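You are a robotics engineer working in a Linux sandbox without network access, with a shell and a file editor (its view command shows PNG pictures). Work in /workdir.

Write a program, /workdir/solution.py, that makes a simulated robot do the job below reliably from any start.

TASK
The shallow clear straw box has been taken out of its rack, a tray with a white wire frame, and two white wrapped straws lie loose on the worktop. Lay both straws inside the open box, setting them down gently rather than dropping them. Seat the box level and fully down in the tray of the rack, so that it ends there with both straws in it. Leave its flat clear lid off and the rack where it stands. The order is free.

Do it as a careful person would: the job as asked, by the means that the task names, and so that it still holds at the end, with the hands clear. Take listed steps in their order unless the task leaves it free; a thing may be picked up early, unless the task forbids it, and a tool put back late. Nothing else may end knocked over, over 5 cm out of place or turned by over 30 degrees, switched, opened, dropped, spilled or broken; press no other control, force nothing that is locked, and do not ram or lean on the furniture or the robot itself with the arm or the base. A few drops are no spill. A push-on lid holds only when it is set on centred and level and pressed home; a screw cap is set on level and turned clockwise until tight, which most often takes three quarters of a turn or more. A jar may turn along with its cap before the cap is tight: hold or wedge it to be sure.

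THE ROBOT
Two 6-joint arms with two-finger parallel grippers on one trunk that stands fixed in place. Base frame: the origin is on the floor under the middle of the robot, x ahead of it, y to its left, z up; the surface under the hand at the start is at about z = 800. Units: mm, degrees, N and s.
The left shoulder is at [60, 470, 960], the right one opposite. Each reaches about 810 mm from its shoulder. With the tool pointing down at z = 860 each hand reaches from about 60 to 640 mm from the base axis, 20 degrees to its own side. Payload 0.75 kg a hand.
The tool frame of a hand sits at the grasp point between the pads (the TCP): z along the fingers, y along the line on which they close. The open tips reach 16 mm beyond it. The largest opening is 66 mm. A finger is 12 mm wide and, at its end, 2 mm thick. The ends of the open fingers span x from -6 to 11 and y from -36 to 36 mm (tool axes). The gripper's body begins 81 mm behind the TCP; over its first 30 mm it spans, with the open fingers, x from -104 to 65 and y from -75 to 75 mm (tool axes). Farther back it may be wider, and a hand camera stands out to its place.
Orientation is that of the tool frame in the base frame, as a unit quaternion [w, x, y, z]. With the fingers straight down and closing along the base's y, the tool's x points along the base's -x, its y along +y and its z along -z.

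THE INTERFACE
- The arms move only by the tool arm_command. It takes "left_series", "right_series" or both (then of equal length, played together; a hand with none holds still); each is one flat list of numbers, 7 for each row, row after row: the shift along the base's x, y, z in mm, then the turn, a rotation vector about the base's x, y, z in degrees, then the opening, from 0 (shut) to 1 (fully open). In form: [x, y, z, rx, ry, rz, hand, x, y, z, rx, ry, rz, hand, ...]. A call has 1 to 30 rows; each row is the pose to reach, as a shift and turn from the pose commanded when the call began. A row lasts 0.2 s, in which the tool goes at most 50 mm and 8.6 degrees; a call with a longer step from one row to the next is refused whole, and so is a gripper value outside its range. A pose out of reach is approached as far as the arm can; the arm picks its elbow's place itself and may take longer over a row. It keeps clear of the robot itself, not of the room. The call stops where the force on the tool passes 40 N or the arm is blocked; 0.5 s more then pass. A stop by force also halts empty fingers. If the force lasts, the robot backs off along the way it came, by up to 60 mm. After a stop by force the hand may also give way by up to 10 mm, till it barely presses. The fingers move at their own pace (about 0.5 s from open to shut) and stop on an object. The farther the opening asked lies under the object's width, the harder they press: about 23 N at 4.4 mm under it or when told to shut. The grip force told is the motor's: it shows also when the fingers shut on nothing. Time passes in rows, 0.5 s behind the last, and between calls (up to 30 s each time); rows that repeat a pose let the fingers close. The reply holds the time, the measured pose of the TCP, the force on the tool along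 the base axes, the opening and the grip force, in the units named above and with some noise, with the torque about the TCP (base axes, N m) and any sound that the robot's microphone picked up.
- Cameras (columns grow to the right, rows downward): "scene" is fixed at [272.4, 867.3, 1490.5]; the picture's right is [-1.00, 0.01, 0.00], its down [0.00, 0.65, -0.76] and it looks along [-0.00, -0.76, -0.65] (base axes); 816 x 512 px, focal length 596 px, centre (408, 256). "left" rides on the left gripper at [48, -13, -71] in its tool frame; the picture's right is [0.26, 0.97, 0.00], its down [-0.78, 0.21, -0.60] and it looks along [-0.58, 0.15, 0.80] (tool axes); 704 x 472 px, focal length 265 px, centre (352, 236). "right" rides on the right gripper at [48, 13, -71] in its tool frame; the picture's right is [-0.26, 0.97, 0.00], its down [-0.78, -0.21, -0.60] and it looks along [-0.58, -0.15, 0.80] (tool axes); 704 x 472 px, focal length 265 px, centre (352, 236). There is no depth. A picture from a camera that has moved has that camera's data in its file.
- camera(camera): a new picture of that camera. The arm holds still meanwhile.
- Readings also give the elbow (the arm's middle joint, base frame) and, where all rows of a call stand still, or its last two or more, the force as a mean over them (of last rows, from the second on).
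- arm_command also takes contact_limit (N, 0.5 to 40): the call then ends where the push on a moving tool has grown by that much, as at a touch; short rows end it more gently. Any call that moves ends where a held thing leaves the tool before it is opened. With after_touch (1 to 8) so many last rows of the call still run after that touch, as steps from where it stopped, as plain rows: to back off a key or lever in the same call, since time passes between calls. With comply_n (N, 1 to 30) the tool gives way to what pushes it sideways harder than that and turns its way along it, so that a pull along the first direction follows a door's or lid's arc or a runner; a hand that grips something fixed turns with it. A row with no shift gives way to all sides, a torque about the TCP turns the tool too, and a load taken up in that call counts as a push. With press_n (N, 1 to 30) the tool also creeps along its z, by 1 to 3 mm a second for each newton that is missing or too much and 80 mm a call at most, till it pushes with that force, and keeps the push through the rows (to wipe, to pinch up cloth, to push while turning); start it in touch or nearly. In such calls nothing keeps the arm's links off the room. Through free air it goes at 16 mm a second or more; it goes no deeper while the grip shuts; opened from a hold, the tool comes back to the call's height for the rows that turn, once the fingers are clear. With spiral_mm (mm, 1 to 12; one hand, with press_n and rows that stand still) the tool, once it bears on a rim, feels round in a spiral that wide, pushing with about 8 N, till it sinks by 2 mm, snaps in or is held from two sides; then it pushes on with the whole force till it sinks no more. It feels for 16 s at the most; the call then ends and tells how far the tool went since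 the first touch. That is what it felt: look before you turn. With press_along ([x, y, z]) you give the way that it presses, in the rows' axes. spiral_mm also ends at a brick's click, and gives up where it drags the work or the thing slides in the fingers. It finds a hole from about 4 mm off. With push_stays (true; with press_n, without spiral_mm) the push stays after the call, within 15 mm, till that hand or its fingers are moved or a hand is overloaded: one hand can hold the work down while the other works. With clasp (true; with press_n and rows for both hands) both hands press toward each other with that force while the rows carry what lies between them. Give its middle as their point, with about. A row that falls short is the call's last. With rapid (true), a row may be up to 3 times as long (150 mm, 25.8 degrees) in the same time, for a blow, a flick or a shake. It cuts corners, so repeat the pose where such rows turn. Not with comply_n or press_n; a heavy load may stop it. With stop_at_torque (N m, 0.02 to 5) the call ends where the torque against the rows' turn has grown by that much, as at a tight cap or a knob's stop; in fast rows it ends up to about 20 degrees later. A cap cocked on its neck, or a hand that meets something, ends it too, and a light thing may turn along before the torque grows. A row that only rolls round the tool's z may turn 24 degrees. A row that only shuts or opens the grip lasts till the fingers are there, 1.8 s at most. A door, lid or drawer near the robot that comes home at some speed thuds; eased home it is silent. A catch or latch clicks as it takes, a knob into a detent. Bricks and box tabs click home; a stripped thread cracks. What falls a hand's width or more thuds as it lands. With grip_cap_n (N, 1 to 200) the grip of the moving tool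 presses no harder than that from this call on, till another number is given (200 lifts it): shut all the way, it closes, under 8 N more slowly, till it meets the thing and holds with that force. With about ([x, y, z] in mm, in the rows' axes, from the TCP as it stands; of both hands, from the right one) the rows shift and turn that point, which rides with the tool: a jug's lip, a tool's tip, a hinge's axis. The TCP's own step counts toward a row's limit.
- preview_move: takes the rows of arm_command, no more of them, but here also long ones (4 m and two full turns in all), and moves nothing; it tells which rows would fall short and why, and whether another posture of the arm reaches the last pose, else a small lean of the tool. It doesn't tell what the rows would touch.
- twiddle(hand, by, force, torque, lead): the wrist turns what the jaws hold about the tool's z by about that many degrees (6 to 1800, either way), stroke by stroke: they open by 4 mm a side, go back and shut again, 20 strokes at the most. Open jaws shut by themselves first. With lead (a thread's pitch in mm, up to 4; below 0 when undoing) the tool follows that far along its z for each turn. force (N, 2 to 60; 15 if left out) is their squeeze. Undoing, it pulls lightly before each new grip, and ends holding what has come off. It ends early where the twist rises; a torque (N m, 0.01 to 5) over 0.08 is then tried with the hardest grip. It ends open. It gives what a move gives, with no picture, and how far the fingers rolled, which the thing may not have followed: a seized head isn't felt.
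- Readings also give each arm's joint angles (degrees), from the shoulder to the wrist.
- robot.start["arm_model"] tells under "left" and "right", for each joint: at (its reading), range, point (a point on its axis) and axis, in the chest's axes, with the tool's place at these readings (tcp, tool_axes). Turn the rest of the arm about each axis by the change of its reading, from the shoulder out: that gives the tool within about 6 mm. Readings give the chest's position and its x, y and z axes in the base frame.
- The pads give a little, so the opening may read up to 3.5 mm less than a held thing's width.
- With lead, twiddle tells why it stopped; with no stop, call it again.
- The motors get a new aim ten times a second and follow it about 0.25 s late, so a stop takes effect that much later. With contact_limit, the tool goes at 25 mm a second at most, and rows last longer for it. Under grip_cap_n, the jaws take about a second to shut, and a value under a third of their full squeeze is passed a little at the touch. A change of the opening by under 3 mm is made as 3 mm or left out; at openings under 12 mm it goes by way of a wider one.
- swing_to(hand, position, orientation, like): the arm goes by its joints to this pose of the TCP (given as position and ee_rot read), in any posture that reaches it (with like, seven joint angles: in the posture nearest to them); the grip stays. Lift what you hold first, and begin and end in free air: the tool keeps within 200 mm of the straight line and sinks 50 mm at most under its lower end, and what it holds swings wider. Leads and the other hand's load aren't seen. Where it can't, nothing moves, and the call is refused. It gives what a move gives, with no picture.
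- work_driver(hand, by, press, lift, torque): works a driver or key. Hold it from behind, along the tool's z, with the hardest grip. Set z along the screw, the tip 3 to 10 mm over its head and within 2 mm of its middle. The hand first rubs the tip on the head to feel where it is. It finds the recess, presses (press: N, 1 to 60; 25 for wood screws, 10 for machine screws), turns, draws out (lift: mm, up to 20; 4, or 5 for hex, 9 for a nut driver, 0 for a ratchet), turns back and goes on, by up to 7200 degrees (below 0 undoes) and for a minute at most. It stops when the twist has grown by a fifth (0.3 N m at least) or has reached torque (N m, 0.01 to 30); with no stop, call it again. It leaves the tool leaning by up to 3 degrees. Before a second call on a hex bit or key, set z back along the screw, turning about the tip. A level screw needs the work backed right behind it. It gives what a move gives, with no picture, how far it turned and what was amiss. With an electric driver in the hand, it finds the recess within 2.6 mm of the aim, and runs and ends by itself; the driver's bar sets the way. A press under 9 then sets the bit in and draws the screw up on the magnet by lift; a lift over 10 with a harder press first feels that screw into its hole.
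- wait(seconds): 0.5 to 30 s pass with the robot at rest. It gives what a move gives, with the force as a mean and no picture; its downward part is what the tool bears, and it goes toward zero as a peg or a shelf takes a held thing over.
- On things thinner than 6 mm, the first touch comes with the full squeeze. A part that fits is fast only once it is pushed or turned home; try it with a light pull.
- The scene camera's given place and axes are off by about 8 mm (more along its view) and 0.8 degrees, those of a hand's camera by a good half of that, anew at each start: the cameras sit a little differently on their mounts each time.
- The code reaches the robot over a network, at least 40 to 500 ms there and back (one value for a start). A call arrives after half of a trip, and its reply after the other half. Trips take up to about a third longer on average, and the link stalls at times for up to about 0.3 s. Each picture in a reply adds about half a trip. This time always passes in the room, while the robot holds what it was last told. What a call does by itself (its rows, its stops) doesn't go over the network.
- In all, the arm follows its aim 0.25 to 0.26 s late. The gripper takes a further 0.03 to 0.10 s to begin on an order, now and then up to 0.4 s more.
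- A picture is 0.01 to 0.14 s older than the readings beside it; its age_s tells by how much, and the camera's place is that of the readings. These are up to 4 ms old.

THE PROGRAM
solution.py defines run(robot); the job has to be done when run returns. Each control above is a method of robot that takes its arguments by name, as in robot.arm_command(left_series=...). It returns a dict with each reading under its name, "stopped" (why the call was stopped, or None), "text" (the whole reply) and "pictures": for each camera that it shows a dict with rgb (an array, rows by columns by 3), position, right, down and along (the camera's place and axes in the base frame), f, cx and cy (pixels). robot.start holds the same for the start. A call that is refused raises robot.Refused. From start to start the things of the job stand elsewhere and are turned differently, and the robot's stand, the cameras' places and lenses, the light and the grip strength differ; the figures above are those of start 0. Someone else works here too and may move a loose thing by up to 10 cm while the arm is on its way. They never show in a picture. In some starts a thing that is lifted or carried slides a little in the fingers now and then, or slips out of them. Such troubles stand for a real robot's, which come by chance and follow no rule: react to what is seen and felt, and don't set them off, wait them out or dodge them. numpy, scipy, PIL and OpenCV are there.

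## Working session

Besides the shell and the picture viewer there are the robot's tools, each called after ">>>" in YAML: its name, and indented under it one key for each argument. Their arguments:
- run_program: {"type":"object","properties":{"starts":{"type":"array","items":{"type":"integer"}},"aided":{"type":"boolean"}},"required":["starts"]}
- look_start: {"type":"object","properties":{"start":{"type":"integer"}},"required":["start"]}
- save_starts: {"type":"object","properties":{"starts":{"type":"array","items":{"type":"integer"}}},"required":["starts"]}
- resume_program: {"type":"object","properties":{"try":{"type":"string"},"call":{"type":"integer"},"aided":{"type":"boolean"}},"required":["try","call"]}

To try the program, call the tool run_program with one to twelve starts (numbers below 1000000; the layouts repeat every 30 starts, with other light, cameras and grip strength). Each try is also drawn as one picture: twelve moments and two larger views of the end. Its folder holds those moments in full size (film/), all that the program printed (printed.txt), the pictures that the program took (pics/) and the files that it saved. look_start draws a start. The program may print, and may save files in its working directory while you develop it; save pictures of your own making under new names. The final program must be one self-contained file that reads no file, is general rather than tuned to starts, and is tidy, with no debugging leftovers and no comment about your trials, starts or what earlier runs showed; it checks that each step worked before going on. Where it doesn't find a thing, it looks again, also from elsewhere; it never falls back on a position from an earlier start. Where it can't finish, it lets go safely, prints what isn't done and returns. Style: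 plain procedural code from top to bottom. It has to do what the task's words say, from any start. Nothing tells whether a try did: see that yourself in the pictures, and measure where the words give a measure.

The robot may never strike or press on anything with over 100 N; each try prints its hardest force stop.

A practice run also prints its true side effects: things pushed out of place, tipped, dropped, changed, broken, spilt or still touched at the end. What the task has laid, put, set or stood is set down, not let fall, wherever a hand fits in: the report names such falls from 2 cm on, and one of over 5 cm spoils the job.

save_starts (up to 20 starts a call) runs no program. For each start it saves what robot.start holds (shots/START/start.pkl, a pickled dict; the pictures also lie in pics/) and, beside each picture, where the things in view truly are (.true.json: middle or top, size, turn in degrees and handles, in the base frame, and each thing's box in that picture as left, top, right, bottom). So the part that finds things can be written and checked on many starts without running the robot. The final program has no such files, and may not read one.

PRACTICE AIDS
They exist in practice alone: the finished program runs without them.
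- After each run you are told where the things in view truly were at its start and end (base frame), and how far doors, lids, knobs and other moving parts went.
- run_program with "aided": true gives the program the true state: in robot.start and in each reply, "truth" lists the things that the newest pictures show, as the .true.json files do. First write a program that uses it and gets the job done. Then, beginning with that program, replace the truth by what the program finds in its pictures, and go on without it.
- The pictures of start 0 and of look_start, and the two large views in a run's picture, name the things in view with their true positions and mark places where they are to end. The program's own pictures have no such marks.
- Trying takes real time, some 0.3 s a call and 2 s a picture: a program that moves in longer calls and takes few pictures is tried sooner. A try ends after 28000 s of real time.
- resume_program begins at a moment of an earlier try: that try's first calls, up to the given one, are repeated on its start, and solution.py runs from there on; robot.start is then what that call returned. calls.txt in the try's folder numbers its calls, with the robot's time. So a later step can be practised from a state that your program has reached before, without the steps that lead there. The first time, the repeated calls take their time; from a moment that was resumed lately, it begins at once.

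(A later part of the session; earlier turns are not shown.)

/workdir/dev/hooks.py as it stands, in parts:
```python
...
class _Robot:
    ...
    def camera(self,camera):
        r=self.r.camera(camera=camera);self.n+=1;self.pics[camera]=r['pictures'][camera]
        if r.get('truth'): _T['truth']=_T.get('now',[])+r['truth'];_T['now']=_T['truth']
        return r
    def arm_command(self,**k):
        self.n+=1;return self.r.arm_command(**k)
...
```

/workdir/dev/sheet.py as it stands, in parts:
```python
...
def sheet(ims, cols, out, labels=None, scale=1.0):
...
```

>>> resume_program:
  try: "008_start15"
  call: 19

```text
start 15: the program ran to its end; ended at 201 s after 121 calls; force stops 0; side effects: straw broken; picture: runs/011_start15/film.png
truly, at the start (base frame, mm): wrapped straw middle [348.0, 89.0, 803.0], turned -108.0 degrees; clear straw box middle [289.0, -94.0, 820.0], turned -100.0 degrees; wrapped straw middle [413.0, 234.0, 803.0], turned -77.0 degrees; cup rack top [343.0, -292.0, 804.0], turned 93.0 degrees; cup rack middle [321.0, -293.0, 904.0], turned 93.0 degrees
truly, at the end (base frame, mm): wrapped straw middle [348.0, 89.0, 803.0], turned -108.0 degrees; clear straw box middle [289.0, -94.0, 820.0], turned -100.0 degrees; wrapped straw middle [416.0, 234.0, 803.0], turned -77.0 degrees; cup rack top [343.0, -292.0, 804.0], turned 93.0 degrees; sesame oil bottle middle [616.0, 341.0, 870.0], turned -30.0 degrees; bottle cap middle [616.0, 341.0, 917.0], turned -30.0 degrees; vinegar bottle middle [671.0, 299.0, 880.0], turned -20.0 degrees; chilli oil bottle middle [663.0, 356.0, 877.0], turned -50.0 degrees; cup rack middle [321.0, -293.0, 904.0], turned 93.0 degrees; pepper jar middle [638.0, 428.0,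 863.0], turned -90.0 degrees; bottle cap middle [663.0, 356.0, 930.0], turned -50.0 degrees; bottle cap middle [671.0, 299.0, 954.0], turned -20.0 degrees; jar lid middle [638.0, 428.0, 902.0], turned -90.0 degrees; turntable tray middle [691.0, 378.0, 820.0], turned to -0.0 degrees (shut 0.0, open 360.0); glove box middle [450.0, 550.0, 821.0], turned -90.0 degrees; spice turntable middle [691.0, 378.0, 805.0], turned -90.0 degrees
truly, parts that move: turntable tray turns from 0 (shut) to 360 (open) degrees: -0 at the start, -0 to -0 on the way, -0 at the end
18 10.5 10.9/2.8>10.9/3.1 13.4/0.2>10.9/0.3 10.9/0.7>10.9/0.2 10.9/0.6>10.9/0.1 10.9/0.1>10.9/0.0
30 10.5 10.9/0.0>10.9/0.0 10.9/0.0>10.9/0.1 10.9/0.1>10.9/0.1 10.9/0.0>10.9/0.0 10.9/0.1>10.9/0.1
18 10 10.5/2.3>10.5/2.2 12.9/1.0>10.5/1.3 9.2/12.6>10.4/0.9 10.4/1.2>10.2/0.7 10.4/0.1>10.4/0.0
30 10 10.4/0.9>10.4/0.0 10.5/0.0>10.5/0.1 10.5/0.1>10.5/0.1 10.5/0.0>10.5/0.1 10.5/0.1>10.5/0.0
18 9.5 9.9/3.3>9.9/2.9 8.7/15.0>9.7/1.8 9.9/1.0>9.9/1.3 9.9/0.6>9.9/1.2 9.9/0.7>9.9/0.6
30 9.5 9.7/0.1>9.7/0.0 9.4/0.0>9.4/0.1 8.7/0.1>8.7/0.1 9.4/0.1>9.4/0.0 8.8/0.1>8.8/0.1
18 9 9.7/0.0>9.7/0.0 9.4/0.0>9.4/0.0 8.7/0.0>8.7/0.0 9.4/0.1>9.4/0.0 8.8/0.1>8.8/0.1
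```

```bash
cd /workdir && python - <<'EOF'
import cv2,numpy as np,glob,sys
sys.path.insert(0,'dev')
from sheet import sheet
ims=[]
for f in sorted(glob.glob('runs/011_start15/g*.png')):
    im=cv2.imread(f)[...,::-1];ims.append(im[40:340,220:520].copy())
    g=im.mean(2)[90:110].mean(0);d=np.gradient(g);a=d[300:460].argmax();b=d[300:460].argmin();print(f,a,b,b-a)
sheet(ims,4,'dev/v.png',list(range(8)))
EOF
```

```text
runs/011_start15/g00.png 50 85 35
runs/011_start15/g01.png 52 85 33
runs/011_start15/g02.png 52 85 33
runs/011_start15/g03.png 54 84 30
runs/011_start15/g04.png 52 83 31
runs/011_start15/g05.png 52 82 30
runs/011_start15/g06.png 58 81 23
runs/011_start15/g07.png 58 81 23
```

View /workdir/dev/v.png

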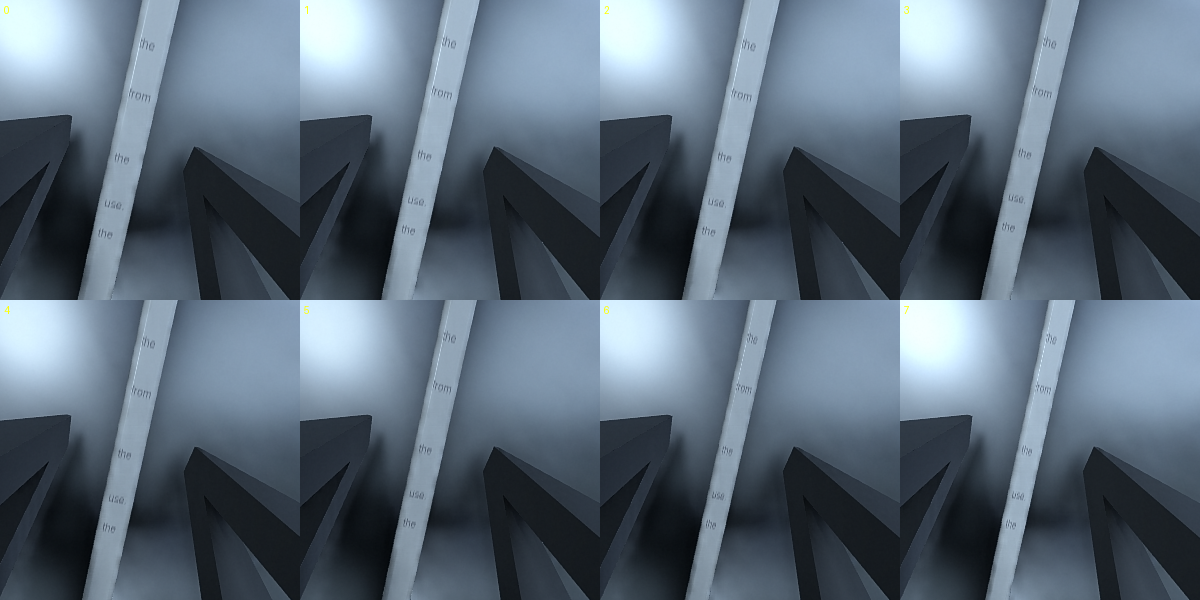

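```bash
cd /workdir && cat > solution.py <<'EOF'
import cv2, numpy as np, time
def run(robot):
    def go(ops):
        return robot.arm_command(left_series=[v for op in ops for v in [0,0,0,0,0,0,op/66]])
    def width():
        go([30,30]);g=robot.camera(camera='left')['pictures']['left']['rgb'].astype(float).mean(2);W=[]
        for row in range(20,130,2):
            d=np.gradient(cv2.GaussianBlur(g[row:row+1],(0,0),1)[0]);o=[]
            for sg in (1,-1):
                k=330+(sg*d[330:450]).argmax();a,b,c=sg*d[k-1:k+2];o.append(k+.5*(a-c)/(a-2*b+c))
            W.append(o[1]-o[0])
        return np.median(W)
    w0=width()
    for op in (11,10.5,10,9.5):
        o=[]
        for _ in range(7):
            go([20,20]);p=go([op+3.1]*3);time.sleep(np.random.rand()*.1);r=go([op]);w=go([op,op])
            o.append('%.1f:%.1f/%.1f>%.1f/%.1f'%(p['left_opening'],r['left_opening'],r['left_grasp_force'],w['left_opening'],w['left_grasp_force']))
        print(op,*o,'width %.1f'%(12*width()/w0))
EOF
```

```text
(no output)
```

>>> resume_program:
  try: "008_start15"
  call: 19

```text
start 15: the program ran to its end; ended at 189 s after 122 calls; force stops 0; side effects: straw broken; picture: runs/012_start15/film.png
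truly, at the start (base frame, mm): wrapped straw middle [348.0, 89.0, 803.0], turned -108.0 degrees; clear straw box middle [289.0, -94.0, 820.0], turned -100.0 degrees; wrapped straw middle [413.0, 234.0, 803.0], turned -77.0 degrees; cup rack top [343.0, -292.0, 804.0], turned 93.0 degrees; cup rack middle [321.0, -293.0, 904.0], turned 93.0 degrees
truly, at the end (base frame, mm): wrapped straw middle [348.0, 89.0, 803.0], turned -108.0 degrees; clear straw box middle [289.0, -94.0, 820.0], turned -100.0 degrees; wrapped straw middle [413.0, 232.0, 803.0], turned -77.0 degrees; cup rack top [343.0, -292.0, 804.0], turned 93.0 degrees; sesame oil bottle middle [616.0, 341.0, 870.0], turned -30.0 degrees; bottle cap middle [616.0, 341.0, 917.0], turned -30.0 degrees; vinegar bottle middle [671.0, 299.0, 880.0], turned -20.0 degrees; chilli oil bottle middle [663.0, 356.0, 877.0], turned -50.0 degrees; cup rack middle [321.0, -293.0, 904.0], turned 93.0 degrees; pepper jar middle [638.0, 428.0, 863.0], turned -90.0 degrees; bottle cap middle [663.0, 356.0, 930.0], turned -50.0 degrees; bottle cap middle [671.0, 299.0, 954.0], turned -20.0 degrees; jar lid middle [638.0, 428.0, 902.0], turned -90.0 degrees; turntable tray middle [691.0, 378.0, 820.0], turned to -0.0 degrees (shut 0.0, open 360.0); spice turntable middle [691.0, 378.0, 805.0], turned -90.0 degrees; glove box middle [450.0, 550.0, 821.0], turned -90.0 degrees
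truly, parts that move: turntable tray turns from 0 (shut) to 360 (open) degrees: -0 at the start, -0 to -0 on the way, -0 at the end
11 13.9:11.2/0.7>11.2/1.1 14.3:11.6/0.4>11.6/0.5 14.5:11.2/0.0>11.2/0.3 14.3:11.2/0.3>11.2/0.4 14.3:11.4/0.1>11.4/0.3 14.5:11.4/0.0>11.4/0.0 14.5:11.4/0.0>11.4/0.1 width 11.8
10.5 13.4:10.9/1.4>10.9/1.3 13.8:10.5/0.0>10.5/0.1 13.6:10.5/0.0>10.5/0.1 13.6:10.5/0.0>10.5/0.0 13.6:10.5/0.0>10.5/0.2 13.6:10.5/0.1>10.5/0.0 13.6:10.5/0.2>10.5/0.0 width 9.3
10 12.6:9.4/0.0>9.4/0.1 13.3:10.4/0.1>10.4/0.1 13.3:10.4/0.1>10.4/0.1 13.3:10.4/0.1>10.4/0.0 13.3:10.4/0.1>10.4/0.0 13.3:10.4/0.1>10.4/0.1 13.3:10.4/0.1>10.4/0.1 width 9.3
9.5 12.2:10.2/0.1>10.2/0.1 12.2:8.8/0.9>8.8/0.8 12.9:9.9/0.1>9.9/0.0 12.9:9.9/0.0>9.9/0.1 12.8:9.5/0.0>9.5/0.1 12.6:9.2/0.5>9.2/0.0 12.1:10.2/0.1>10.2/0.0 width 9.2
```

```bash
cd /workdir && cat > solution.py <<'EOF'
import numpy as np, time, pickle
def run(robot):
    sg=[1]
    def go(ops,tiny=False,**k):
        sg[0]*=-1
        return robot.arm_command(left_series=[v for op in ops for v in [0,0,0.6*sg[0]*tiny,0,0,0,op/66]],**k)
    robot.arm_command(left_series=[0,0,20,0,0,0,30/66,0,0,40,0,0,0,30/66])
    p=robot.preview_move(left_series=[0,0,1,0,0,0,.5]);print(list(p))
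    out=open('trace.txt','w')
    for a,op,n in ((13.6,10.5,1),(14.1,11,1),(17,10.5,1),(14,10.5,1),(13,10.5,1),(12,10.5,1),(13.6,10.5,4),(20,10.5,1)):
      for tiny in (True,False):
        for _ in range(6):
            go([24,24]);r0=go([a]*3);time.sleep(np.random.rand()*.1);R=[go(np.linspace(a,op,n+1)[1:],tiny)]
            R.append(robot.wait(seconds=.5));R.append(go([op],tiny))
            print(a,op,n,tiny,'pre %.1f'%r0['left_opening'],*['| %.2f %.1f/%.1f'%(r['clock']-r0['clock'],r['left_opening'],r['left_grasp_force']) for r in R],file=out,flush=True)
EOF
```

```text
(no output)
```

>>> resume_program:
  try: "008_start15"
  call: 19

```text
start 15: the program ran to its end; ended at 578 s after 482 calls; force stops 0; side effects: none; picture: runs/013_start15/film.png
truly, at the start (base frame, mm): wrapped straw middle [348.0, 89.0, 803.0], turned -108.0 degrees; clear straw box middle [289.0, -94.0, 820.0], turned -100.0 degrees; wrapped straw middle [413.0, 234.0, 803.0], turned -77.0 degrees; cup rack top [343.0, -292.0, 804.0], turned 93.0 degrees; cup rack middle [321.0, -293.0, 904.0], turned 93.0 degrees
truly, at the end (base frame, mm): wrapped straw middle [348.0, 89.0, 803.0], turned -108.0 degrees; clear straw box middle [289.0, -94.0, 820.0], turned -100.0 degrees; wrapped straw middle [413.0, 234.0, 803.0], turned -77.0 degrees; cup rack top [343.0, -292.0, 804.0], turned 93.0 degrees; sesame oil bottle middle [616.0, 341.0, 870.0], turned -30.0 degrees; bottle cap middle [616.0, 341.0, 917.0], turned -30.0 degrees; vinegar bottle middle [671.0, 299.0, 880.0], turned -20.0 degrees; chilli oil bottle middle [663.0, 356.0, 877.0], turned -50.0 degrees; bottle cap middle [671.0, 299.0, 954.0], turned -20.0 degrees; bottle cap middle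 [663.0, 356.0, 930.0], turned -50.0 degrees; cup rack middle [321.0, -293.0, 904.0], turned 93.0 degrees; pepper jar middle [638.0, 428.0, 863.0], turned -90.0 degrees; jar lid middle [638.0, 428.0, 902.0], turned -90.0 degrees; turntable tray middle [691.0, 378.0, 820.0], turned to -0.0 degrees (shut 0.0, open 360.0); glove box middle [450.0, 550.0, 821.0], turned -90.0 degrees; spice turntable middle [691.0, 378.0, 805.0], turned -90.0 degrees
truly, parts that move: turntable tray turns from 0 (shut) to 360 (open) degrees: -0 at the start, -0 to -0 on the way, -0 at the end
['stopped', 'text', 'every row is in reach', 'pictures']
```

```bash
cd /workdir && cat runs/013_start15/trace.txt
```

```text
13.6 10.5 1 True pre 13.9 | 0.80 10.0/0.0 | 1.80 10.0/0.0 | 2.60 10.0/0.1
13.6 10.5 1 True pre 13.9 | 0.80 10.0/0.0 | 1.90 10.0/0.1 | 2.60 10.0/0.0
13.6 10.5 1 True pre 13.9 | 1.20 10.0/0.1 | 2.30 10.0/0.1 | 3.10 10.0/0.0
13.6 10.5 1 True pre 13.9 | 1.30 10.0/0.0 | 2.30 10.0/0.1 | 3.10 10.0/0.0
13.6 10.5 1 True pre 13.9 | 0.80 10.0/0.1 | 1.90 10.0/0.0 | 2.60 10.0/0.1
13.6 10.5 1 True pre 13.9 | 1.30 10.0/0.0 | 2.30 10.0/0.2 | 3.10 10.0/0.0
13.6 10.5 1 False pre 13.9 | 1.40 10.0/0.1 | 2.40 10.0/0.0 | 3.20 10.0/0.0
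13.6 10.5 1 False pre 13.9 | 1.40 10.0/0.0 | 2.40 10.0/0.0 | 3.20 10.0/0.1
13.6 10.5 1 False pre 13.9 | 1.30 10.0/0.1 | 2.40 10.0/0.1 | 3.20 10.0/0.0
13.6 10.5 1 False pre 13.9 | 0.80 10.0/0.1 | 1.90 10.0/0.0 | 2.70 10.0/0.0
13.6 10.5 1 False pre 13.9 | 1.30 10.0/0.1 | 2.40 10.0/0.0 | 3.20 10.0/0.0
13.6 10.5 1 False pre 13.9 | 1.30 10.0/0.1 | 2.40 10.0/0.1 | 3.10 10.0/0.0
14.1 11 1 True pre 13.9 | 0.80 11.1/0.0 | 1.90 11.1/0.1 | 2.60 11.1/0.1
14.1 11 1 True pre 13.9 | 1.20 11.1/0.1 | 2.30 11.1/0.1 | 3.10 11.1/0.0
14.1 11 1 True pre 13.9 | 0.80 11.1/0.0 | 1.80 11.1/0.1 | 2.60 11.1/0.1
14.1 11 1 True pre 13.9 | 1.40 11.1/0.0 | 2.50 11.1/0.0 | 3.20 11.1/0.1
14.1 11 1 True pre 13.9 | 1.30 11.1/0.0 | 2.30 11.1/0.1 | 3.10 11.1/0.1
14.1 11 1 True pre 13.9 | 1.30 11.1/0.1 | 2.40 11.1/0.0 | 3.20 11.1/0.2
14.1 11 1 False pre 13.9 | 1.40 11.1/0.0 | 2.40 11.1/0.1 | 3.20 11.1/0.2
14.1 11 1 False pre 13.9 | 0.90 11.1/0.1 | 1.90 11.1/0.0 | 2.70 11.1/0.1
14.1 11 1 False pre 13.9 | 1.40 11.1/0.0 | 2.40 11.1/0.1 | 3.20 11.1/0.0
14.1 11 1 False pre 13.9 | 1.40 11.1/0.1 | 2.40 11.1/0.1 | 3.20 11.1/0.1
14.1 11 1 False pre 13.9 | 1.40 11.1/0.1 | 2.40 11.1/0.0 | 3.20 11.1/0.0
14.1 11 1 False pre 13.9 | 1.40 11.1/0.0 | 2.40 11.1/0.0 | 3.20 11.1/0.0
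17 10.5 1 True pre 17.0 | 0.90 10.0/0.2 | 1.90 10.0/0.0 | 2.70 10.0/0.1
17 10.5 1 True pre 17.0 | 0.90 10.0/0.2 | 2.00 10.0/0.1 | 2.70 10.0/0.1
17 10.5 1 True pre 17.0 | 1.00 10.0/0.0 | 2.00 10.0/0.1 | 2.80 10.0/0.0
17 10.5 1 True pre 17.0 | 0.90 10.0/0.1 | 1.90 10.0/0.0 | 2.70 10.0/0.1
17 10.5 1 True pre 17.0 | 0.90 10.0/0.1 | 1.90 10.0/0.2 | 2.70 10.0/0.1
17 10.5 1 True pre 17.0 | 1.10 10.0/0.1 | 2.10 10.0/0.1 | 2.90 10.0/0.1
17 10.5 1 False pre 17.0 | 1.00 10.0/0.1 | 2.10 10.0/0.1 | 2.90 10.0/0.1
17 10.5 1 False pre 17.0 | 1.00 10.0/0.1 | 2.10 10.0/0.1 | 2.80 10.0/0.0
17 10.5 1 False pre 17.0 | 1.00 10.0/0.1 | 2.10 10.0/0.0 | 2.80 10.0/0.1
17 10.5 1 False pre 17.0 | 0.80 10.0/0.1 | 1.80 10.0/0.0 | 2.60 10.0/0.1
17 10.5 1 False pre 17.0 | 1.00 10.0/0.2 | 2.00 10.0/0.0 | 2.80 10.0/0.1
17 10.5 1 False pre 17.0 | 0.80 10.0/0.2 | 1.90 10.0/0.0 | 2.60 10.0/0.0
14 10.5 1 True pre 13.9 | 1.30 10.0/0.1 | 2.30 10.0/0.2 | 3.10 10.0/0.0
14 10.5 1 True pre 13.9 | 0.80 10.0/0.1 | 1.90 10.0/0.0 | 2.60 10.0/0.0
14 10.5 1 True pre 13.9 | 1.20 10.0/0.1 | 2.30 10.0/0.0 | 3.10 10.0/0.0
14 10.5 1 True pre 13.9 | 0.80 10.0/0.1 | 1.90 10.0/0.0 | 2.60 10.0/0.1
14 10.5 1 True pre 13.9 | 1.20 10.0/0.1 | 2.30 10.0/0.0 | 3.10 10.0/0.1
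14 10.5 1 True pre 13.9 | 0.80 10.0/0.0 | 1.80 10.0/0.0 | 2.60 10.0/0.2
14 10.5 1 False pre 13.9 | 0.90 10.0/0.0 | 1.90 10.0/0.2 | 2.70 10.0/0.1
14 10.5 1 False pre 13.9 | 1.40 10.0/0.0 | 2.40 10.0/0.1 | 3.20 10.0/0.0
14 10.5 1 False pre 13.9 | 1.40 10.0/0.1 | 2.40 10.0/0.2 | 3.20 10.0/0.1
14 10.5 1 False pre 13.9 | 1.30 10.0/0.1 | 2.40 10.0/0.1 | 3.20 10.0/0.1
14 10.5 1 False pre 13.9 | 1.40 10.0/0.0 | 2.40 10.0/0.0 | 3.20 10.0/0.0
14 10.5 1 False pre 13.9 | 1.30 10.0/0.0 | 2.40 10.0/0.1 | 3.20 10.0/0.0
13 10.5 1 True pre 12.9 | 1.00 10.0/0.1 | 2.10 10.0/0.0 | 2.80 10.0/0.1
13 10.5 1 True pre 13.1 | 1.30 10.5/0.1 | 2.30 10.5/0.1 | 3.10 10.5/0.0
13 10.5 1 True pre 12.6 | 1.30 10.5/0.0 | 2.30 10.5/0.1 | 3.10 10.5/0.1
13 10.5 1 True pre 12.6 | 1.30 10.5/0.0 | 2.40 10.5/0.0 | 3.20 10.5/0.1
13 10.5 1 True pre 12.6 | 1.30 10.4/0.1 | 2.30 10.4/0.0 | 3.10 10.4/0.0
13 10.5 1 True pre 13.4 | 0.90 10.4/0.0 | 1.90 10.4/0.1 | 2.70 10.4/0.0
13 10.5 1 False pre 13.4 | 1.40 10.4/0.0 | 2.40 10.4/0.0 | 3.20 10.4/0.0
13 10.5 1 False pre 13.4 | 1.30 10.4/0.0 | 2.40 10.4/0.0 | 3.20 10.4/0.1
13 10.5 1 False pre 13.4 | 0.80 10.4/0.0 | 1.80 10.4/0.1 | 2.60 10.4/0.1
13 10.5 1 False pre 13.4 | 0.80 10.4/0.1 | 1.90 10.4/0.0 | 2.60 10.4/0.1
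13 10.5 1 False pre 13.4 | 1.30 10.4/0.0 | 2.40 10.4/0.0 | 3.20 10.4/0.0
13 10.5 1 False pre 13.4 | 1.30 10.4/0.0 | 2.40 10.4/0.0 | 3.20 10.4/0.1
12 10.5 1 True pre 12.4 | 1.30 10.5/0.1 | 2.40 10.5/0.1 | 3.10 10.5/0.1
12 10.5 1 True pre 12.6 | 1.30 10.0/0.1 | 2.30 10.0/0.0 | 3.10 10.0/0.0
12 10.5 1 True pre 12.1 | 1.00 10.9/0.0 | 2.10 10.9/0.1 | 2.80 10.9/0.0
12 10.5 1 True pre 11.7 | 1.30 10.5/0.0 | 2.40 10.5/0.1 | 3.10 10.5/0.1
12 10.5 1 True pre 11.6 | 1.40 10.4/0.1 | 2.40 10.4/0.1 | 3.20 10.4/0.1
12 10.5 1 True pre 12.2 | 1.30 10.4/0.0 | 2.40 10.4/0.1 | 3.10 10.4/0.1
12 10.5 1 False pre 12.2 | 1.00 10.4/0.1 | 2.00 10.4/0.0 | 2.80 10.4/0.0
12 10.5 1 False pre 12.2 | 1.30 10.2/0.0 | 2.30 10.2/0.0 | 3.10 10.2/0.1
12 10.5 1 False pre 12.2 | 1.20 10.0/0.1 | 2.40 10.0/0.1 | 3.20 10.0/0.0
12 10.5 1 False pre 12.1 | 1.30 10.2/0.0 | 2.40 10.2/0.0 | 3.10 10.2/0.2
12 10.5 1 False pre 12.2 | 1.30 11.1/0.1 | 2.40 11.1/0.1 | 3.20 11.1/0.1
12 10.5 1 False pre 12.1 | 1.40 10.9/0.2 | 2.40 10.9/0.2 | 3.20 10.9/0.0
13.6 10.5 4 True pre 13.9 | 1.60 10.9/0.0 | 2.70 10.9/0.0 | 3.50 10.9/0.1
13.6 10.5 4 True pre 13.9 | 1.40 10.9/0.0 | 2.40 10.9/0.1 | 3.20 10.9/0.1
13.6 10.5 4 True pre 13.9 | 1.50 10.9/0.0 | 2.50 10.9/0.0 | 3.30 10.9/0.0
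13.6 10.5 4 True pre 13.9 | 1.50 10.9/0.2 | 2.50 10.9/0.0 | 3.30 10.9/0.1
13.6 10.5 4 True pre 13.9 | 1.50 10.9/0.1 | 2.50 10.9/0.1 | 3.30 10.9/0.1
13.6 10.5 4 True pre 13.9 | 1.50 10.9/0.0 | 2.60 10.9/0.1 | 3.40 10.9/0.2
13.6 10.5 4 False pre 13.9 | 1.70 10.9/0.2 | 2.70 10.9/0.1 | 3.50 10.9/0.0
13.6 10.5 4 False pre 13.9 | 1.50 10.9/0.1 | 2.60 10.9/0.2 | 3.30 10.9/0.0
13.6 10.5 4 False pre 13.9 | 1.40 10.9/0.2 | 2.50 10.9/0.0 | 3.20 10.9/0.0
13.6 10.5 4 False pre 13.9 | 1.50 10.9/0.0 | 2.60 10.9/0.1 | 3.30 10.9/0.0
13.6 10.5 4 False pre 13.9 | 1.40 10.9/0.0 | 2.40 10.9/0.1 | 3.20 10.9/0.1
13.6 10.5 4 False pre 13.9 | 1.40 10.9/0.0 | 2.40 10.9/0.1 | 3.20 10.9/0.1
20 10.5 1 True pre 19.9 | 1.00 10.9/0.1 | 2.00 10.9/0.0 | 2.80 10.9/0.1
20 10.5 1 True pre 19.9 | 1.00 10.9/0.0 | 2.10 10.9/0.1 | 2.80 10.9/0.0
20 10.5 1 True pre 19.9 | 0.90 10.9/0.1 | 2.00 10.9/0.1 | 2.80 10.9/0.0
20 10.5 1 True pre 19.9 | 1.00 10.9/0.1 | 2.10 10.9/0.1 | 2.80 10.9/0.1
20 10.5 1 True pre 19.9 | 1.00 10.9/0.0 | 2.00 10.9/0.1 | 2.80 10.9/0.1
20 10.5 1 True pre 19.9 | 1.00 10.9/0.1 | 2.10 10.9/0.1 | 2.90 10.9/0.0
20 10.5 1 False pre 19.9 | 1.00 10.9/0.1 | 2.00 10.9/0.2 | 2.80 10.9/0.0
20 10.5 1 False pre 19.9 | 1.10 10.9/0.0 | 2.10 10.9/0.1 | 2.90 10.9/0.0
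20 10.5 1 False pre 19.9 | 1.00 10.9/0.1 | 2.00 10.9/0.0 | 2.80 10.9/0.1
20 10.5 1 False pre 19.9 | 1.10 10.9/0.1 | 2.20 10.9/0.0 | 2.90 10.9/0.1
20 10.5 1 False pre 19.9 | 1.10 10.9/0.1 | 2.10 10.9/0.0 | 2.90 10.9/0.0
20 10.5 1 False pre 19.9 | 0.90 10.9/0.0 | 2.00 10.9/0.1 | 2.80 10.9/0.2
```

```bash
cd /workdir && cat > dev/gl.py <<'EOF'
import cv2, numpy as np, time
def go(robot,ops,**k):
    return robot.arm_command(left_series=[v for op in ops for v in [0,0,0,0,0,0,op/66]],**k)
def width(robot):
    g=robot.camera(camera='left')['pictures']['left']['rgb'].astype(float).mean(2);W=[]
    for row in range(20,130,2):
        d=np.gradient(cv2.GaussianBlur(g[row:row+1],(0,0),1)[0]);o=[]
        for sg in (1,-1):
            k=330+(sg*d[330:450]).argmax();a,b,c=sg*d[k-1:k+2];o.append(k+.5*(a-c)/(a-2*b+c))
        W.append(o[1]-o[0])
    return np.median(W)
EOF
cat dev/gl.py > solution.py; cat >> solution.py <<'EOF'
def run(robot):
    out=open('trace.txt','w')
    go(robot,[24,24]);w0=width(robot)
    for i in range(30):
        a=(14.0,17.0,15.0)[i%3]
        r0=go(robot,[a,a]);p=r0['left_opening'];t=p-np.floor(p-10.35);op=t+.2
        time.sleep(np.random.rand()*.1);r=go(robot,[op]);w=go(robot,[r['left_opening']]*3)
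        go(robot,[24+np.random.rand()]*2)
        print('pre %.1f target %.1f | %.1fs %.1f/%.1f > %.1f/%.1f width %.2f'%(p,t,r['clock']-r0['clock'],r['left_opening'],r['left_grasp_force'],w['left_opening'],w['left_grasp_force'],11.5*width(robot)/w0),file=out,flush=True)
EOF
```

```text
(no output)
```

>>> resume_program:
  try: "008_start15"
  call: 19

```text
start 15: the program ran to its end; ended at 189 s after 152 calls; force stops 0; side effects: none; picture: runs/014_start15/film.png
truly, at the start (base frame, mm): wrapped straw middle [348.0, 89.0, 803.0], turned -108.0 degrees; clear straw box middle [289.0, -94.0, 820.0], turned -100.0 degrees; wrapped straw middle [413.0, 234.0, 803.0], turned -77.0 degrees; cup rack top [343.0, -292.0, 804.0], turned 93.0 degrees; cup rack middle [321.0, -293.0, 904.0], turned 93.0 degrees
truly, at the end (base frame, mm): wrapped straw middle [348.0, 89.0, 803.0], turned -108.0 degrees; clear straw box middle [289.0, -94.0, 820.0], turned -100.0 degrees; wrapped straw middle [414.0, 232.0, 803.0], turned -77.0 degrees; cup rack top [343.0, -292.0, 804.0], turned 93.0 degrees; sesame oil bottle middle [616.0, 341.0, 870.0], turned -30.0 degrees; bottle cap middle [616.0, 341.0, 917.0], turned -30.0 degrees; vinegar bottle middle [671.0, 299.0, 880.0], turned -20.0 degrees; chilli oil bottle middle [663.0, 356.0, 877.0], turned -50.0 degrees; cup rack middle [321.0, -293.0, 904.0], turned 93.0 degrees; pepper jar middle [638.0, 428.0, 863.0], turned -90.0 degrees; bottle cap middle [663.0, 356.0, 930.0], turned -50.0 degrees; bottle cap middle [671.0, 299.0, 954.0], turned -20.0 degrees; jar lid middle [638.0, 428.0, 902.0], turned -90.0 degrees; turntable tray middle [691.0, 378.0, 820.0], turned to -0.0 degrees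 (shut 0.0, open 360.0); spice turntable middle [691.0, 378.0, 805.0], turned -90.0 degrees; glove box middle [450.0, 550.0, 821.0], turned -90.0 degrees
truly, parts that move: turntable tray turns from 0 (shut) to 360 (open) degrees: -0 at the start, -0 to -0 on the way, -0 at the end
```

```bash
cd /workdir && cat runs/014_start15/trace.txt
```

```text
pre 13.9 target 10.9 | 0.9s 11.2/0.7 > 11.2/1.0 width 11.55
pre 17.3 target 11.3 | 1.0s 11.4/0.8 > 11.4/0.6 width 11.50
pre 15.5 target 10.5 | 1.0s 11.1/1.9 > 11.1/2.2 width 11.38
pre 14.1 target 11.1 | 1.4s 11.2/0.9 > 11.2/0.3 width 11.42
pre 17.3 target 11.3 | 0.8s 11.6/0.4 > 11.6/0.3 width 11.38
pre 15.5 target 10.5 | 1.0s 11.1/1.4 > 11.1/1.9 width 11.34
pre 14.1 target 11.1 | 1.4s 11.4/1.4 > 11.4/0.1 width 11.34
pre 17.3 target 11.3 | 0.8s 11.6/0.6 > 11.6/0.4 width 11.36
pre 15.5 target 10.5 | 1.0s 11.1/1.6 > 11.1/1.9 width 11.35
pre 14.1 target 11.1 | 0.9s 11.4/0.6 > 11.2/0.7 width 11.36
pre 17.3 target 11.3 | 1.0s 11.6/0.3 > 11.6/0.6 width 11.30
pre 15.5 target 10.5 | 0.9s 11.1/2.6 > 11.1/2.2 width 11.28
pre 14.1 target 11.1 | 0.8s 11.4/1.1 > 11.2/0.4 width 11.27
pre 17.3 target 11.3 | 1.0s 11.6/0.3 > 11.6/0.3 width 11.27
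pre 15.5 target 10.5 | 0.9s 11.1/2.0 > 11.1/1.8 width 11.23
pre 14.1 target 11.1 | 1.2s 11.2/1.1 > 11.2/0.7 width 11.29
pre 17.3 target 11.3 | 1.0s 11.6/0.6 > 11.6/0.7 width 11.28
pre 15.5 target 10.5 | 1.1s 11.1/2.1 > 11.1/1.9 width 11.27
pre 14.1 target 11.1 | 1.3s 11.4/0.1 > 11.4/0.8 width 11.24
pre 17.3 target 11.3 | 0.9s 11.6/0.2 > 11.6/0.3 width 11.28
pre 15.5 target 10.5 | 1.0s 11.1/1.6 > 11.1/2.1 width 11.26
pre 14.1 target 11.1 | 1.3s 11.2/0.4 > 11.2/0.7 width 11.16
pre 17.3 target 11.3 | 1.0s 11.6/0.9 > 11.6/0.6 width 11.21
pre 15.5 target 10.5 | 1.1s 11.1/1.8 > 11.1/1.8 width 11.16
pre 14.1 target 11.1 | 0.8s 11.2/1.2 > 11.2/0.7 width 11.18
pre 17.3 target 11.3 | 0.8s 11.6/0.8 > 11.6/0.5 width 11.24
pre 15.5 target 10.5 | 0.9s 11.1/2.1 > 11.1/2.3 width 11.29
pre 14.1 target 11.1 | 0.9s 11.4/1.3 > 11.2/0.8 width 11.16
pre 17.3 target 11.3 | 0.8s 11.6/0.2 > 11.6/0.7 width 11.20
pre 15.5 target 10.5 | 1.1s 11.1/2.6 > 11.1/2.7 width 11.17
```

```bash
cd /workdir && cat dev/gl.py > solution.py; cat >> solution.py <<'EOF'
def run(robot):
    out=open('trace.txt','w')
    go(robot,[24,24]);w0=width(robot)
    for low in (10.0,9.7,9.3,9.0):
      for i in range(8):
        a=14+np.random.rand()*4
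        r0=go(robot,[a,a]);p=r0['left_opening'];t=p-np.floor(p-low);op=t+.4
        time.sleep(np.random.rand()*.1);r=go(robot,[op]);w=go(robot,[r['left_opening']]*3)
        go(robot,[22+np.random.rand()*3]*2)
        print('pre %.1f (%.1f) target %.1f | %.1fs %.1f/%.1f > %.1f/%.1f width %.2f'%(p,a,t,r['clock']-r0['clock'],r['left_opening'],r['left_grasp_force'],w['left_opening'],w['left_grasp_force'],11.5*width(robot)/w0),file=out,flush=True)
EOF
```

```text
(no output)
```

>>> resume_program:
  try: "008_start15"
  call: 19

```text
start 15: the program ran to its end; ended at 201 s after 162 calls; force stops 0; side effects: straw broken; picture: runs/015_start15/film.png
truly, at the start (base frame, mm): wrapped straw middle [348.0, 89.0, 803.0], turned -108.0 degrees; clear straw box middle [289.0, -94.0, 820.0], turned -100.0 degrees; wrapped straw middle [413.0, 234.0, 803.0], turned -77.0 degrees; cup rack top [343.0, -292.0, 804.0], turned 93.0 degrees; cup rack middle [321.0, -293.0, 904.0], turned 93.0 degrees
truly, at the end (base frame, mm): wrapped straw middle [348.0, 89.0, 803.0], turned -108.0 degrees; clear straw box middle [289.0, -94.0, 820.0], turned -100.0 degrees; wrapped straw middle [416.0, 234.0, 803.0], turned -77.0 degrees; cup rack top [343.0, -292.0, 804.0], turned 93.0 degrees; sesame oil bottle middle [616.0, 341.0, 870.0], turned -30.0 degrees; bottle cap middle [616.0, 341.0, 917.0], turned -30.0 degrees; vinegar bottle middle [671.0, 299.0, 880.0], turned -20.0 degrees; chilli oil bottle middle [663.0, 356.0, 877.0], turned -50.0 degrees; cup rack middle [321.0, -293.0, 904.0], turned 93.0 degrees; pepper jar middle [638.0, 428.0, 863.0], turned -90.0 degrees; bottle cap middle [663.0, 356.0, 930.0], turned -50.0 degrees;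 bottle cap middle [671.0, 299.0, 954.0], turned -20.0 degrees; jar lid middle [638.0, 428.0, 902.0], turned -90.0 degrees; turntable tray middle [691.0, 378.0, 820.0], turned to -0.0 degrees (shut 0.0, open 360.0); glove box middle [450.0, 550.0, 821.0], turned -90.0 degrees; spice turntable middle [691.0, 378.0, 805.0], turned -90.0 degrees
truly, parts that move: turntable tray turns from 0 (shut) to 360 (open) degrees: -0 at the start, -0 to -0 on the way, -0 at the end
```

```bash
cd /workdir && cat runs/015_start15/trace.txt
```

```text
pre 17.0 (16.8) target 10.0 | 0.8s 10.9/2.8 > 10.9/3.4 width 11.49
pre 15.0 (14.4) target 10.0 | 1.1s 10.9/3.2 > 11.2/1.4 width 11.36
pre 16.3 (16.0) target 10.3 | 1.1s 11.1/2.0 > 11.1/2.6 width 11.35
pre 17.0 (16.6) target 10.0 | 1.0s 11.1/3.0 > 11.2/1.5 width 11.43
pre 15.3 (15.2) target 10.3 | 0.8s 11.1/2.5 > 11.1/2.7 width 11.40
pre 16.0 (16.3) target 10.0 | 0.8s 11.1/2.8 > 11.2/0.9 width 11.41
pre 14.3 (14.2) target 10.3 | 0.8s 11.1/1.8 > 11.1/2.6 width 11.27
pre 15.0 (14.8) target 10.0 | 1.0s 11.1/3.0 > 11.2/1.3 width 11.22
pre 16.3 (15.9) target 10.3 | 0.8s 11.1/2.2 > 11.1/2.5 width 11.24
pre 13.9 (14.0) target 9.9 | 0.9s 11.1/3.0 > 11.2/1.3 width 11.31
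pre 14.3 (14.7) target 10.3 | 1.3s 11.1/3.3 > 11.1/2.5 width 11.18
pre 17.0 (17.3) target 10.0 | 0.8s 11.1/3.0 > 11.2/1.2 width 11.25
pre 15.3 (15.1) target 10.3 | 1.0s 11.1/2.4 > 11.1/2.2 width 11.29
pre 17.0 (16.8) target 10.0 | 1.0s 11.1/2.9 > 11.2/1.5 width 11.27
pre 15.3 (15.1) target 10.3 | 1.0s 11.1/2.5 > 11.1/2.2 width 11.32
pre 17.0 (17.4) target 10.0 | 1.0s 11.1/2.8 > 11.2/0.6 width 11.22
pre 16.3 (16.7) target 9.3 | 1.5s 10.4/4.5 > 10.7/1.2 width 10.71
pre 15.6 (15.9) target 9.6 | 0.8s 10.5/3.5 > 10.5/3.0 width 10.73
pre 15.5 (15.8) target 9.5 | 1.0s 10.4/4.3 > 10.7/0.7 width 10.68
pre 17.7 (17.7) target 9.7 | 1.0s 10.4/2.9 > 10.4/2.8 width 10.67
pre 14.5 (14.3) target 9.5 | 1.8s 9.9/0.1 > 9.9/0.1 width 7.95
pre 16.8 (17.3) target 9.8 | 1.0s 9.7/0.1 > 9.7/0.1 width 8.02
pre 14.6 (15.1) target 9.6 | 1.1s 9.4/0.1 > 9.4/0.1 width 7.99
pre 15.3 (15.8) target 9.3 | 0.8s 10.4/0.2 > 10.4/0.1 width 7.97
pre 16.3 (16.1) target 9.3 | 0.8s 10.4/0.1 > 10.4/0.0 width 7.94
pre 18.4 (17.9) target 9.4 | 1.0s 10.4/0.1 > 10.4/0.0 width 7.99
pre 15.3 (15.7) target 9.3 | 0.8s 10.4/0.0 > 10.4/0.1 width 7.95
pre 17.3 (17.0) target 9.3 | 1.2s 10.4/0.0 > 10.4/0.2 width 7.91
pre 17.3 (17.5) target 9.3 | 0.8s 10.4/0.0 > 10.4/0.0 width 7.91
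pre 15.3 (15.6) target 9.3 | 0.8s 10.4/0.0 > 10.4/0.1 width 7.95
pre 16.3 (16.2) target 9.3 | 1.0s 10.4/0.0 > 10.4/0.1 width 7.91
pre 17.3 (17.2) target 9.3 | 0.9s 10.4/0.0 > 10.4/0.0 width 8.04
```

```bash
cd /workdir && cat dev/gl.py > solution.py; cat >> solution.py <<'EOF'
def run(robot):
    out=open('trace.txt','w')
    go(robot,[24,24]);w0=width(robot);W=11.5
    for cap in (2,3):
      for i in range(14):
        a=17+np.random.rand()*3
        r0=go(robot,[a,a],grip_cap_n=cap);p=r0['left_opening'];op=W-1.3-.6*np.random.rand()
        R=[go(robot,[op],grip_cap_n=cap),go(robot,[op]*3),go(robot,[op]*6)]
        go(robot,[22+np.random.rand()*3]*2);W=11.5*width(robot)/w0
        print('cap %d pre %.1f ask %.1f'%(cap,p,op),*['| %.1fs %.1f/%.1f'%(r['clock']-r0['clock'],r['left_opening'],r['left_grasp_force']) for r in R],'width %.2f'%W,file=out,flush=True)
EOF
```

```text
(no output)
```

>>> resume_program:
  try: "008_start15"
  call: 19

```text
start 15: the program ran to its end; ended at 241 s after 170 calls; force stops 0; side effects: straw broken; picture: runs/016_start15/film.png
truly, at the start (base frame, mm): wrapped straw middle [348.0, 89.0, 803.0], turned -108.0 degrees; clear straw box middle [289.0, -94.0, 820.0], turned -100.0 degrees; wrapped straw middle [413.0, 234.0, 803.0], turned -77.0 degrees; cup rack top [343.0, -292.0, 804.0], turned 93.0 degrees; cup rack middle [321.0, -293.0, 904.0], turned 93.0 degrees
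truly, at the end (base frame, mm): wrapped straw middle [348.0, 89.0, 803.0], turned -108.0 degrees; clear straw box middle [289.0, -94.0, 820.0], turned -100.0 degrees; wrapped straw middle [415.0, 236.0, 803.0], turned -77.0 degrees; cup rack top [343.0, -292.0, 804.0], turned 93.0 degrees; sesame oil bottle middle [616.0, 341.0, 870.0], turned -30.0 degrees; bottle cap middle [616.0, 341.0, 917.0], turned -30.0 degrees; vinegar bottle middle [671.0, 299.0, 880.0], turned -20.0 degrees; chilli oil bottle middle [663.0, 356.0, 877.0], turned -50.0 degrees; cup rack middle [321.0, -293.0, 904.0], turned 93.0 degrees; pepper jar middle [638.0, 428.0, 863.0], turned -90.0 degrees; bottle cap middle [663.0, 356.0, 930.0], turned -50.0 degrees; bottle cap middle [671.0, 299.0, 954.0], turned -20.0 degrees; jar lid middle [638.0, 428.0, 902.0], turned -90.0 degrees; glove box middle [450.0, 550.0, 821.0], turned -90.0 degrees; turntable tray middle [691.0, 378.0, 820.0], turned to -0.0 degrees (shut 0.0, open 360.0); spice turntable middle [691.0, 378.0, 805.0], turned -90.0 degrees
truly, parts that move: turntable tray turns from 0 (shut) to 360 (open) degrees: -0 at the start, -0 to -0 on the way, -0 at the end
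```

```bash
cd /workdir && cat runs/016_start15/trace.txt
```

```text
cap 2 pre 17.0 ask 10.1 | 1.1s 10.7/13.2 | 2.2s 10.4/0.0 | 3.9s 10.4/0.0 width 8.55
cap 2 pre 18.4 ask 6.7 | 1.6s 7.1/18.0 | 2.7s 7.1/19.0 | 4.5s 7.1/19.4 width 8.58
cap 2 pre 16.2 ask 7.0 | 1.0s 7.5/10.4 | 2.2s 7.5/10.5 | 3.9s 7.5/10.4 width 8.56
cap 2 pre 16.5 ask 6.9 | 1.1s 7.1/17.2 | 2.3s 7.1/17.1 | 4.1s 7.1/16.8 width 8.57
cap 2 pre 17.2 ask 7.2 | 1.2s 7.5/10.8 | 2.3s 7.5/9.9 | 4.1s 7.5/10.3 width 8.58
cap 2 pre 17.5 ask 7.1 | 1.3s 6.6/31.0 | 1.7s 5.4/27.0 | 3.5s 5.3/26.4 width 6.63
cap 2 pre 17.2 ask 4.8 | 1.4s 4.9/32.3 | 1.9s 4.1/32.6 | 3.7s 4.1/32.5 width 5.44
cap 2 pre 16.0 ask 3.6 | 1.9s 5.3/3.8 | 3.1s 5.3/4.4 | 4.8s 5.3/3.7 width 5.48
cap 2 pre 17.2 ask 3.6 | 1.3s 5.3/2.5 | 2.6s 5.3/2.3 | 4.4s 5.3/2.3 width 5.46
cap 2 pre 18.4 ask 3.6 | 2.0s 5.1/4.5 | 3.2s 5.1/5.0 | 4.9s 5.1/4.5 width 5.54
cap 2 pre 19.0 ask 3.7 | 1.3s 5.3/2.7 | 2.5s 5.3/3.5 | 4.3s 5.3/3.3 width 5.47
cap 2 pre 16.3 ask 3.6 | 1.4s 5.4/2.4 | 2.6s 5.4/2.2 | 4.3s 5.4/2.6 width 5.47
cap 2 pre 19.4 ask 3.7 | 1.5s 4.1/33.2 | 2.7s 4.1/32.9 | 4.5s 4.1/32.7 width 5.47
cap 2 pre 19.0 ask 3.7 | 2.3s 5.3/4.2 | 3.4s 5.3/4.2 | 5.2s 5.3/4.2 width 5.43
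cap 3 pre 17.2 ask 3.6 | 1.4s 5.3/3.6 | 2.5s 5.3/3.2 | 4.3s 5.3/2.9 width 5.44
cap 3 pre 20.2 ask 3.7 | 1.5s 5.4/2.7 | 2.7s 5.4/2.2 | 4.5s 5.4/2.5 width 5.46
cap 3 pre 18.4 ask 3.6 | 1.5s 4.6/4.7 | 2.7s 5.3/3.9 | 4.5s 5.3/3.8 width 5.51
cap 3 pre 18.7 ask 3.8 | 1.4s 4.2/18.6 | 2.6s 4.9/5.5 | 4.3s 4.9/5.6 width 5.43
cap 3 pre 20.1 ask 3.5 | 1.5s 5.3/3.5 | 2.7s 5.3/4.1 | 4.5s 5.3/3.7 width 5.54
cap 3 pre 18.7 ask 4.0 | 1.6s 4.1/33.1 | 2.6s 4.1/32.7 | 4.4s 4.1/32.9 width 5.45
cap 3 pre 21.1 ask 3.7 | 2.1s 5.1/5.0 | 3.2s 5.1/4.8 | 5.0s 5.1/5.2 width 5.43
cap 3 pre 17.2 ask 4.0 | 1.4s 5.3/3.5 | 2.6s 5.3/3.4 | 4.3s 5.3/3.3 width 5.41
cap 3 pre 18.4 ask 3.5 | 1.5s 4.6/5.0 | 2.7s 5.3/4.5 | 4.5s 5.3/4.2 width 5.45
cap 3 pre 19.2 ask 3.8 | 1.4s 5.4/3.2 | 2.5s 5.4/3.0 | 4.4s 5.4/2.5 width 5.45
cap 3 pre 17.3 ask 3.9 | 1.4s 5.4/2.1 | 2.5s 5.4/2.3 | 4.3s 5.4/2.5 width 5.45
cap 3 pre 18.4 ask 3.6 | 1.9s 5.1/3.6 | 3.1s 5.3/4.1 | 4.9s 5.3/3.8 width 5.42
cap 3 pre 19.2 ask 3.5 | 2.1s 5.1/5.2 | 3.3s 5.1/4.6 | 5.0s 5.1/4.7 width 5.44
cap 3 pre 17.2 ask 3.6 | 1.3s 5.3/3.3 | 2.5s 5.3/3.1 | 4.3s 5.3/3.6 width 5.42
```

```bash
cd /workdir && cat dev/gl.py > solution.py; cat >> solution.py <<'EOF'
def run(robot):
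    out=open('trace.txt','w')
    go(robot,[24,24]);w0=width(robot);W=11.5
    for i in range(30):
        a=13.3
        r0=go(robot,[a,a]);p=r0['left_opening'];op=11.0;time.sleep(np.random.rand()*.1)
        R=[go(robot,[op]*2),go(robot,[op]*8)]
        go(robot,[66,66] if i%2 else [24,24]);go(robot,[22+np.random.rand()*3]*2);W=11.5*width(robot)/w0
        print('pre %.1f ask %.1f'%(p,op),*['| %.1fs %.1f/%.1f'%(r['clock']-r0['clock'],r['left_opening'],r['left_grasp_force']) for r in R],'width %.2f'%W,file=out,flush=True)
EOF
```

```text
(no output)
```

>>> resume_program:
  try: "008_start15"
  call: 19

```text
start 15: the program ran to its end; ended at 262 s after 182 calls; force stops 0; side effects: straw broken; picture: runs/017_start15/film.png
truly, at the start (base frame, mm): wrapped straw middle [348.0, 89.0, 803.0], turned -108.0 degrees; clear straw box middle [289.0, -94.0, 820.0], turned -100.0 degrees; wrapped straw middle [413.0, 234.0, 803.0], turned -77.0 degrees; cup rack top [343.0, -292.0, 804.0], turned 93.0 degrees; cup rack middle [321.0, -293.0, 904.0], turned 93.0 degrees
truly, at the end (base frame, mm): wrapped straw middle [348.0, 89.0, 803.0], turned -108.0 degrees; clear straw box middle [289.0, -94.0, 820.0], turned -100.0 degrees; wrapped straw middle [413.0, 233.0, 803.0], turned -77.0 degrees; cup rack top [343.0, -292.0, 804.0], turned 93.0 degrees; sesame oil bottle middle [616.0, 341.0, 870.0], turned -30.0 degrees; bottle cap middle [616.0, 341.0, 917.0], turned -30.0 degrees; vinegar bottle middle [671.0, 299.0, 880.0], turned -20.0 degrees; chilli oil bottle middle [663.0, 356.0, 877.0], turned -50.0 degrees; cup rack middle [321.0, -293.0, 904.0], turned 93.0 degrees; pepper jar middle [638.0, 428.0, 863.0], turned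 -90.0 degrees; bottle cap middle [663.0, 356.0, 930.0], turned -50.0 degrees; bottle cap middle [671.0, 299.0, 954.0], turned -20.0 degrees; jar lid middle [638.0, 428.0, 902.0], turned -90.0 degrees; turntable tray middle [691.0, 378.0, 820.0], turned to -0.0 degrees (shut 0.0, open 360.0); glove box middle [450.0, 550.0, 821.0], turned -90.0 degrees; spice turntable middle [691.0, 378.0, 805.0], turned -90.0 degrees
truly, parts that move: turntable tray turns from 0 (shut) to 360 (open) degrees: -0 at the start, -0 to -0 on the way, -0 at the end
```

```bash
cd /workdir && cat runs/017_start15/trace.txt
```

```text
pre 12.9 ask 11.0 | 1.5s 11.1/1.7 | 3.7s 11.1/2.0 width 11.54
pre 13.1 ask 11.0 | 1.5s 11.2/1.0 | 3.7s 11.2/0.8 width 11.44
pre 12.9 ask 11.0 | 1.5s 10.9/0.0 | 3.7s 10.9/0.1 width 8.68
pre 13.8 ask 11.0 | 1.0s 10.9/0.0 | 3.2s 10.9/0.0 width 8.68
pre 12.9 ask 11.0 | 1.2s 10.5/0.1 | 3.4s 10.5/0.0 width 8.54
pre 13.6 ask 11.0 | 1.0s 10.5/0.0 | 3.2s 10.5/0.0 width 8.58
pre 13.8 ask 11.0 | 1.0s 10.7/0.0 | 3.2s 10.7/0.0 width 8.60
pre 13.8 ask 11.0 | 1.0s 10.7/0.0 | 3.2s 10.7/0.1 width 8.60
pre 13.4 ask 11.0 | 1.5s 11.4/0.0 | 3.7s 11.4/0.0 width 8.50
pre 13.4 ask 11.0 | 1.5s 11.4/0.0 | 3.7s 11.4/0.0 width 8.54
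pre 13.4 ask 11.0 | 1.6s 11.2/0.1 | 3.7s 11.2/0.0 width 8.55
pre 13.3 ask 11.0 | 1.7s 11.2/0.1 | 3.9s 11.2/0.1 width 8.56
pre 13.8 ask 11.0 | 1.0s 10.9/0.0 | 3.2s 10.9/0.0 width 8.51
pre 13.8 ask 11.0 | 1.0s 10.9/0.0 | 3.2s 10.9/0.1 width 8.55
pre 13.6 ask 11.0 | 1.5s 11.1/0.1 | 3.6s 11.1/0.1 width 8.54
pre 13.1 ask 11.0 | 1.5s 10.9/0.1 | 3.7s 10.9/0.2 width 8.53
pre 13.3 ask 11.0 | 1.5s 10.9/0.1 | 3.6s 10.9/0.0 width 8.54
pre 12.8 ask 11.0 | 1.1s 10.5/0.0 | 3.2s 10.5/0.1 width 8.51
pre 12.9 ask 11.0 | 1.1s 10.7/0.1 | 3.2s 10.7/0.0 width 8.53
pre 13.8 ask 11.0 | 1.0s 10.7/0.1 | 3.2s 10.7/0.0 width 8.56
pre 13.8 ask 11.0 | 1.0s 10.9/0.1 | 3.1s 10.9/0.0 width 8.48
pre 13.8 ask 11.0 | 1.1s 10.9/0.1 | 3.2s 10.9/0.1 width 8.52
pre 13.4 ask 11.0 | 1.6s 11.4/0.0 | 3.7s 11.4/0.0 width 8.50
pre 13.4 ask 11.0 | 1.6s 11.4/0.1 | 3.7s 11.4/0.1 width 8.56
pre 13.8 ask 11.0 | 1.1s 10.9/0.2 | 3.3s 10.9/0.0 width 8.52
pre 13.8 ask 11.0 | 1.0s 10.9/0.1 | 3.2s 10.9/0.0 width 8.49
pre 13.1 ask 11.0 | 1.2s 11.1/0.0 | 3.4s 11.1/0.0 width 8.47
pre 12.9 ask 11.0 | 1.5s 11.1/0.1 | 3.7s 11.1/0.0 width 8.52
pre 12.9 ask 11.0 | 1.2s 10.9/0.1 | 3.4s 10.9/0.1 width 8.42
pre 13.8 ask 11.0 | 1.0s 10.9/0.1 | 3.2s 10.9/0.0 width 8.48
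```

```bash
cd /workdir && cat dev/gl.py > solution.py; cat >> solution.py <<'EOF'
def run(robot):
    out=open('trace.txt','w');sg=[1]
    def timed(ops):
        sg[0]*=-1
        return robot.arm_command(left_series=[v for op in ops for v in [0,0,0,0,0,0,op/66]],right_series=[v for i in range(len(ops)) for v in [0,0,6*sg[0]*(i+1),0,0,0,1]])
    robot.arm_command(left_series=[0,0,20,0,0,0,30/66,0,0,40,0,0,0,30/66])
    for a,op in ((13.3,11),(15.5,10.7)):
      for n in (1,2,3,4):
        o=[]
        for i in range(12):
            go(robot,[21+np.random.rand()]);r0=go(robot,[a,a]);time.sleep(np.random.rand()*.1);r=timed([op]*n)
            o.append('%.1f>%.1f/%.0f'%(r0['left_opening'],r['left_opening'],r['left_grasp_force']))
        print(a,op,n,'%.1fs'%(r['clock']-r0['clock']),*o,file=out,flush=True)
EOF
```

```text
(no output)
```

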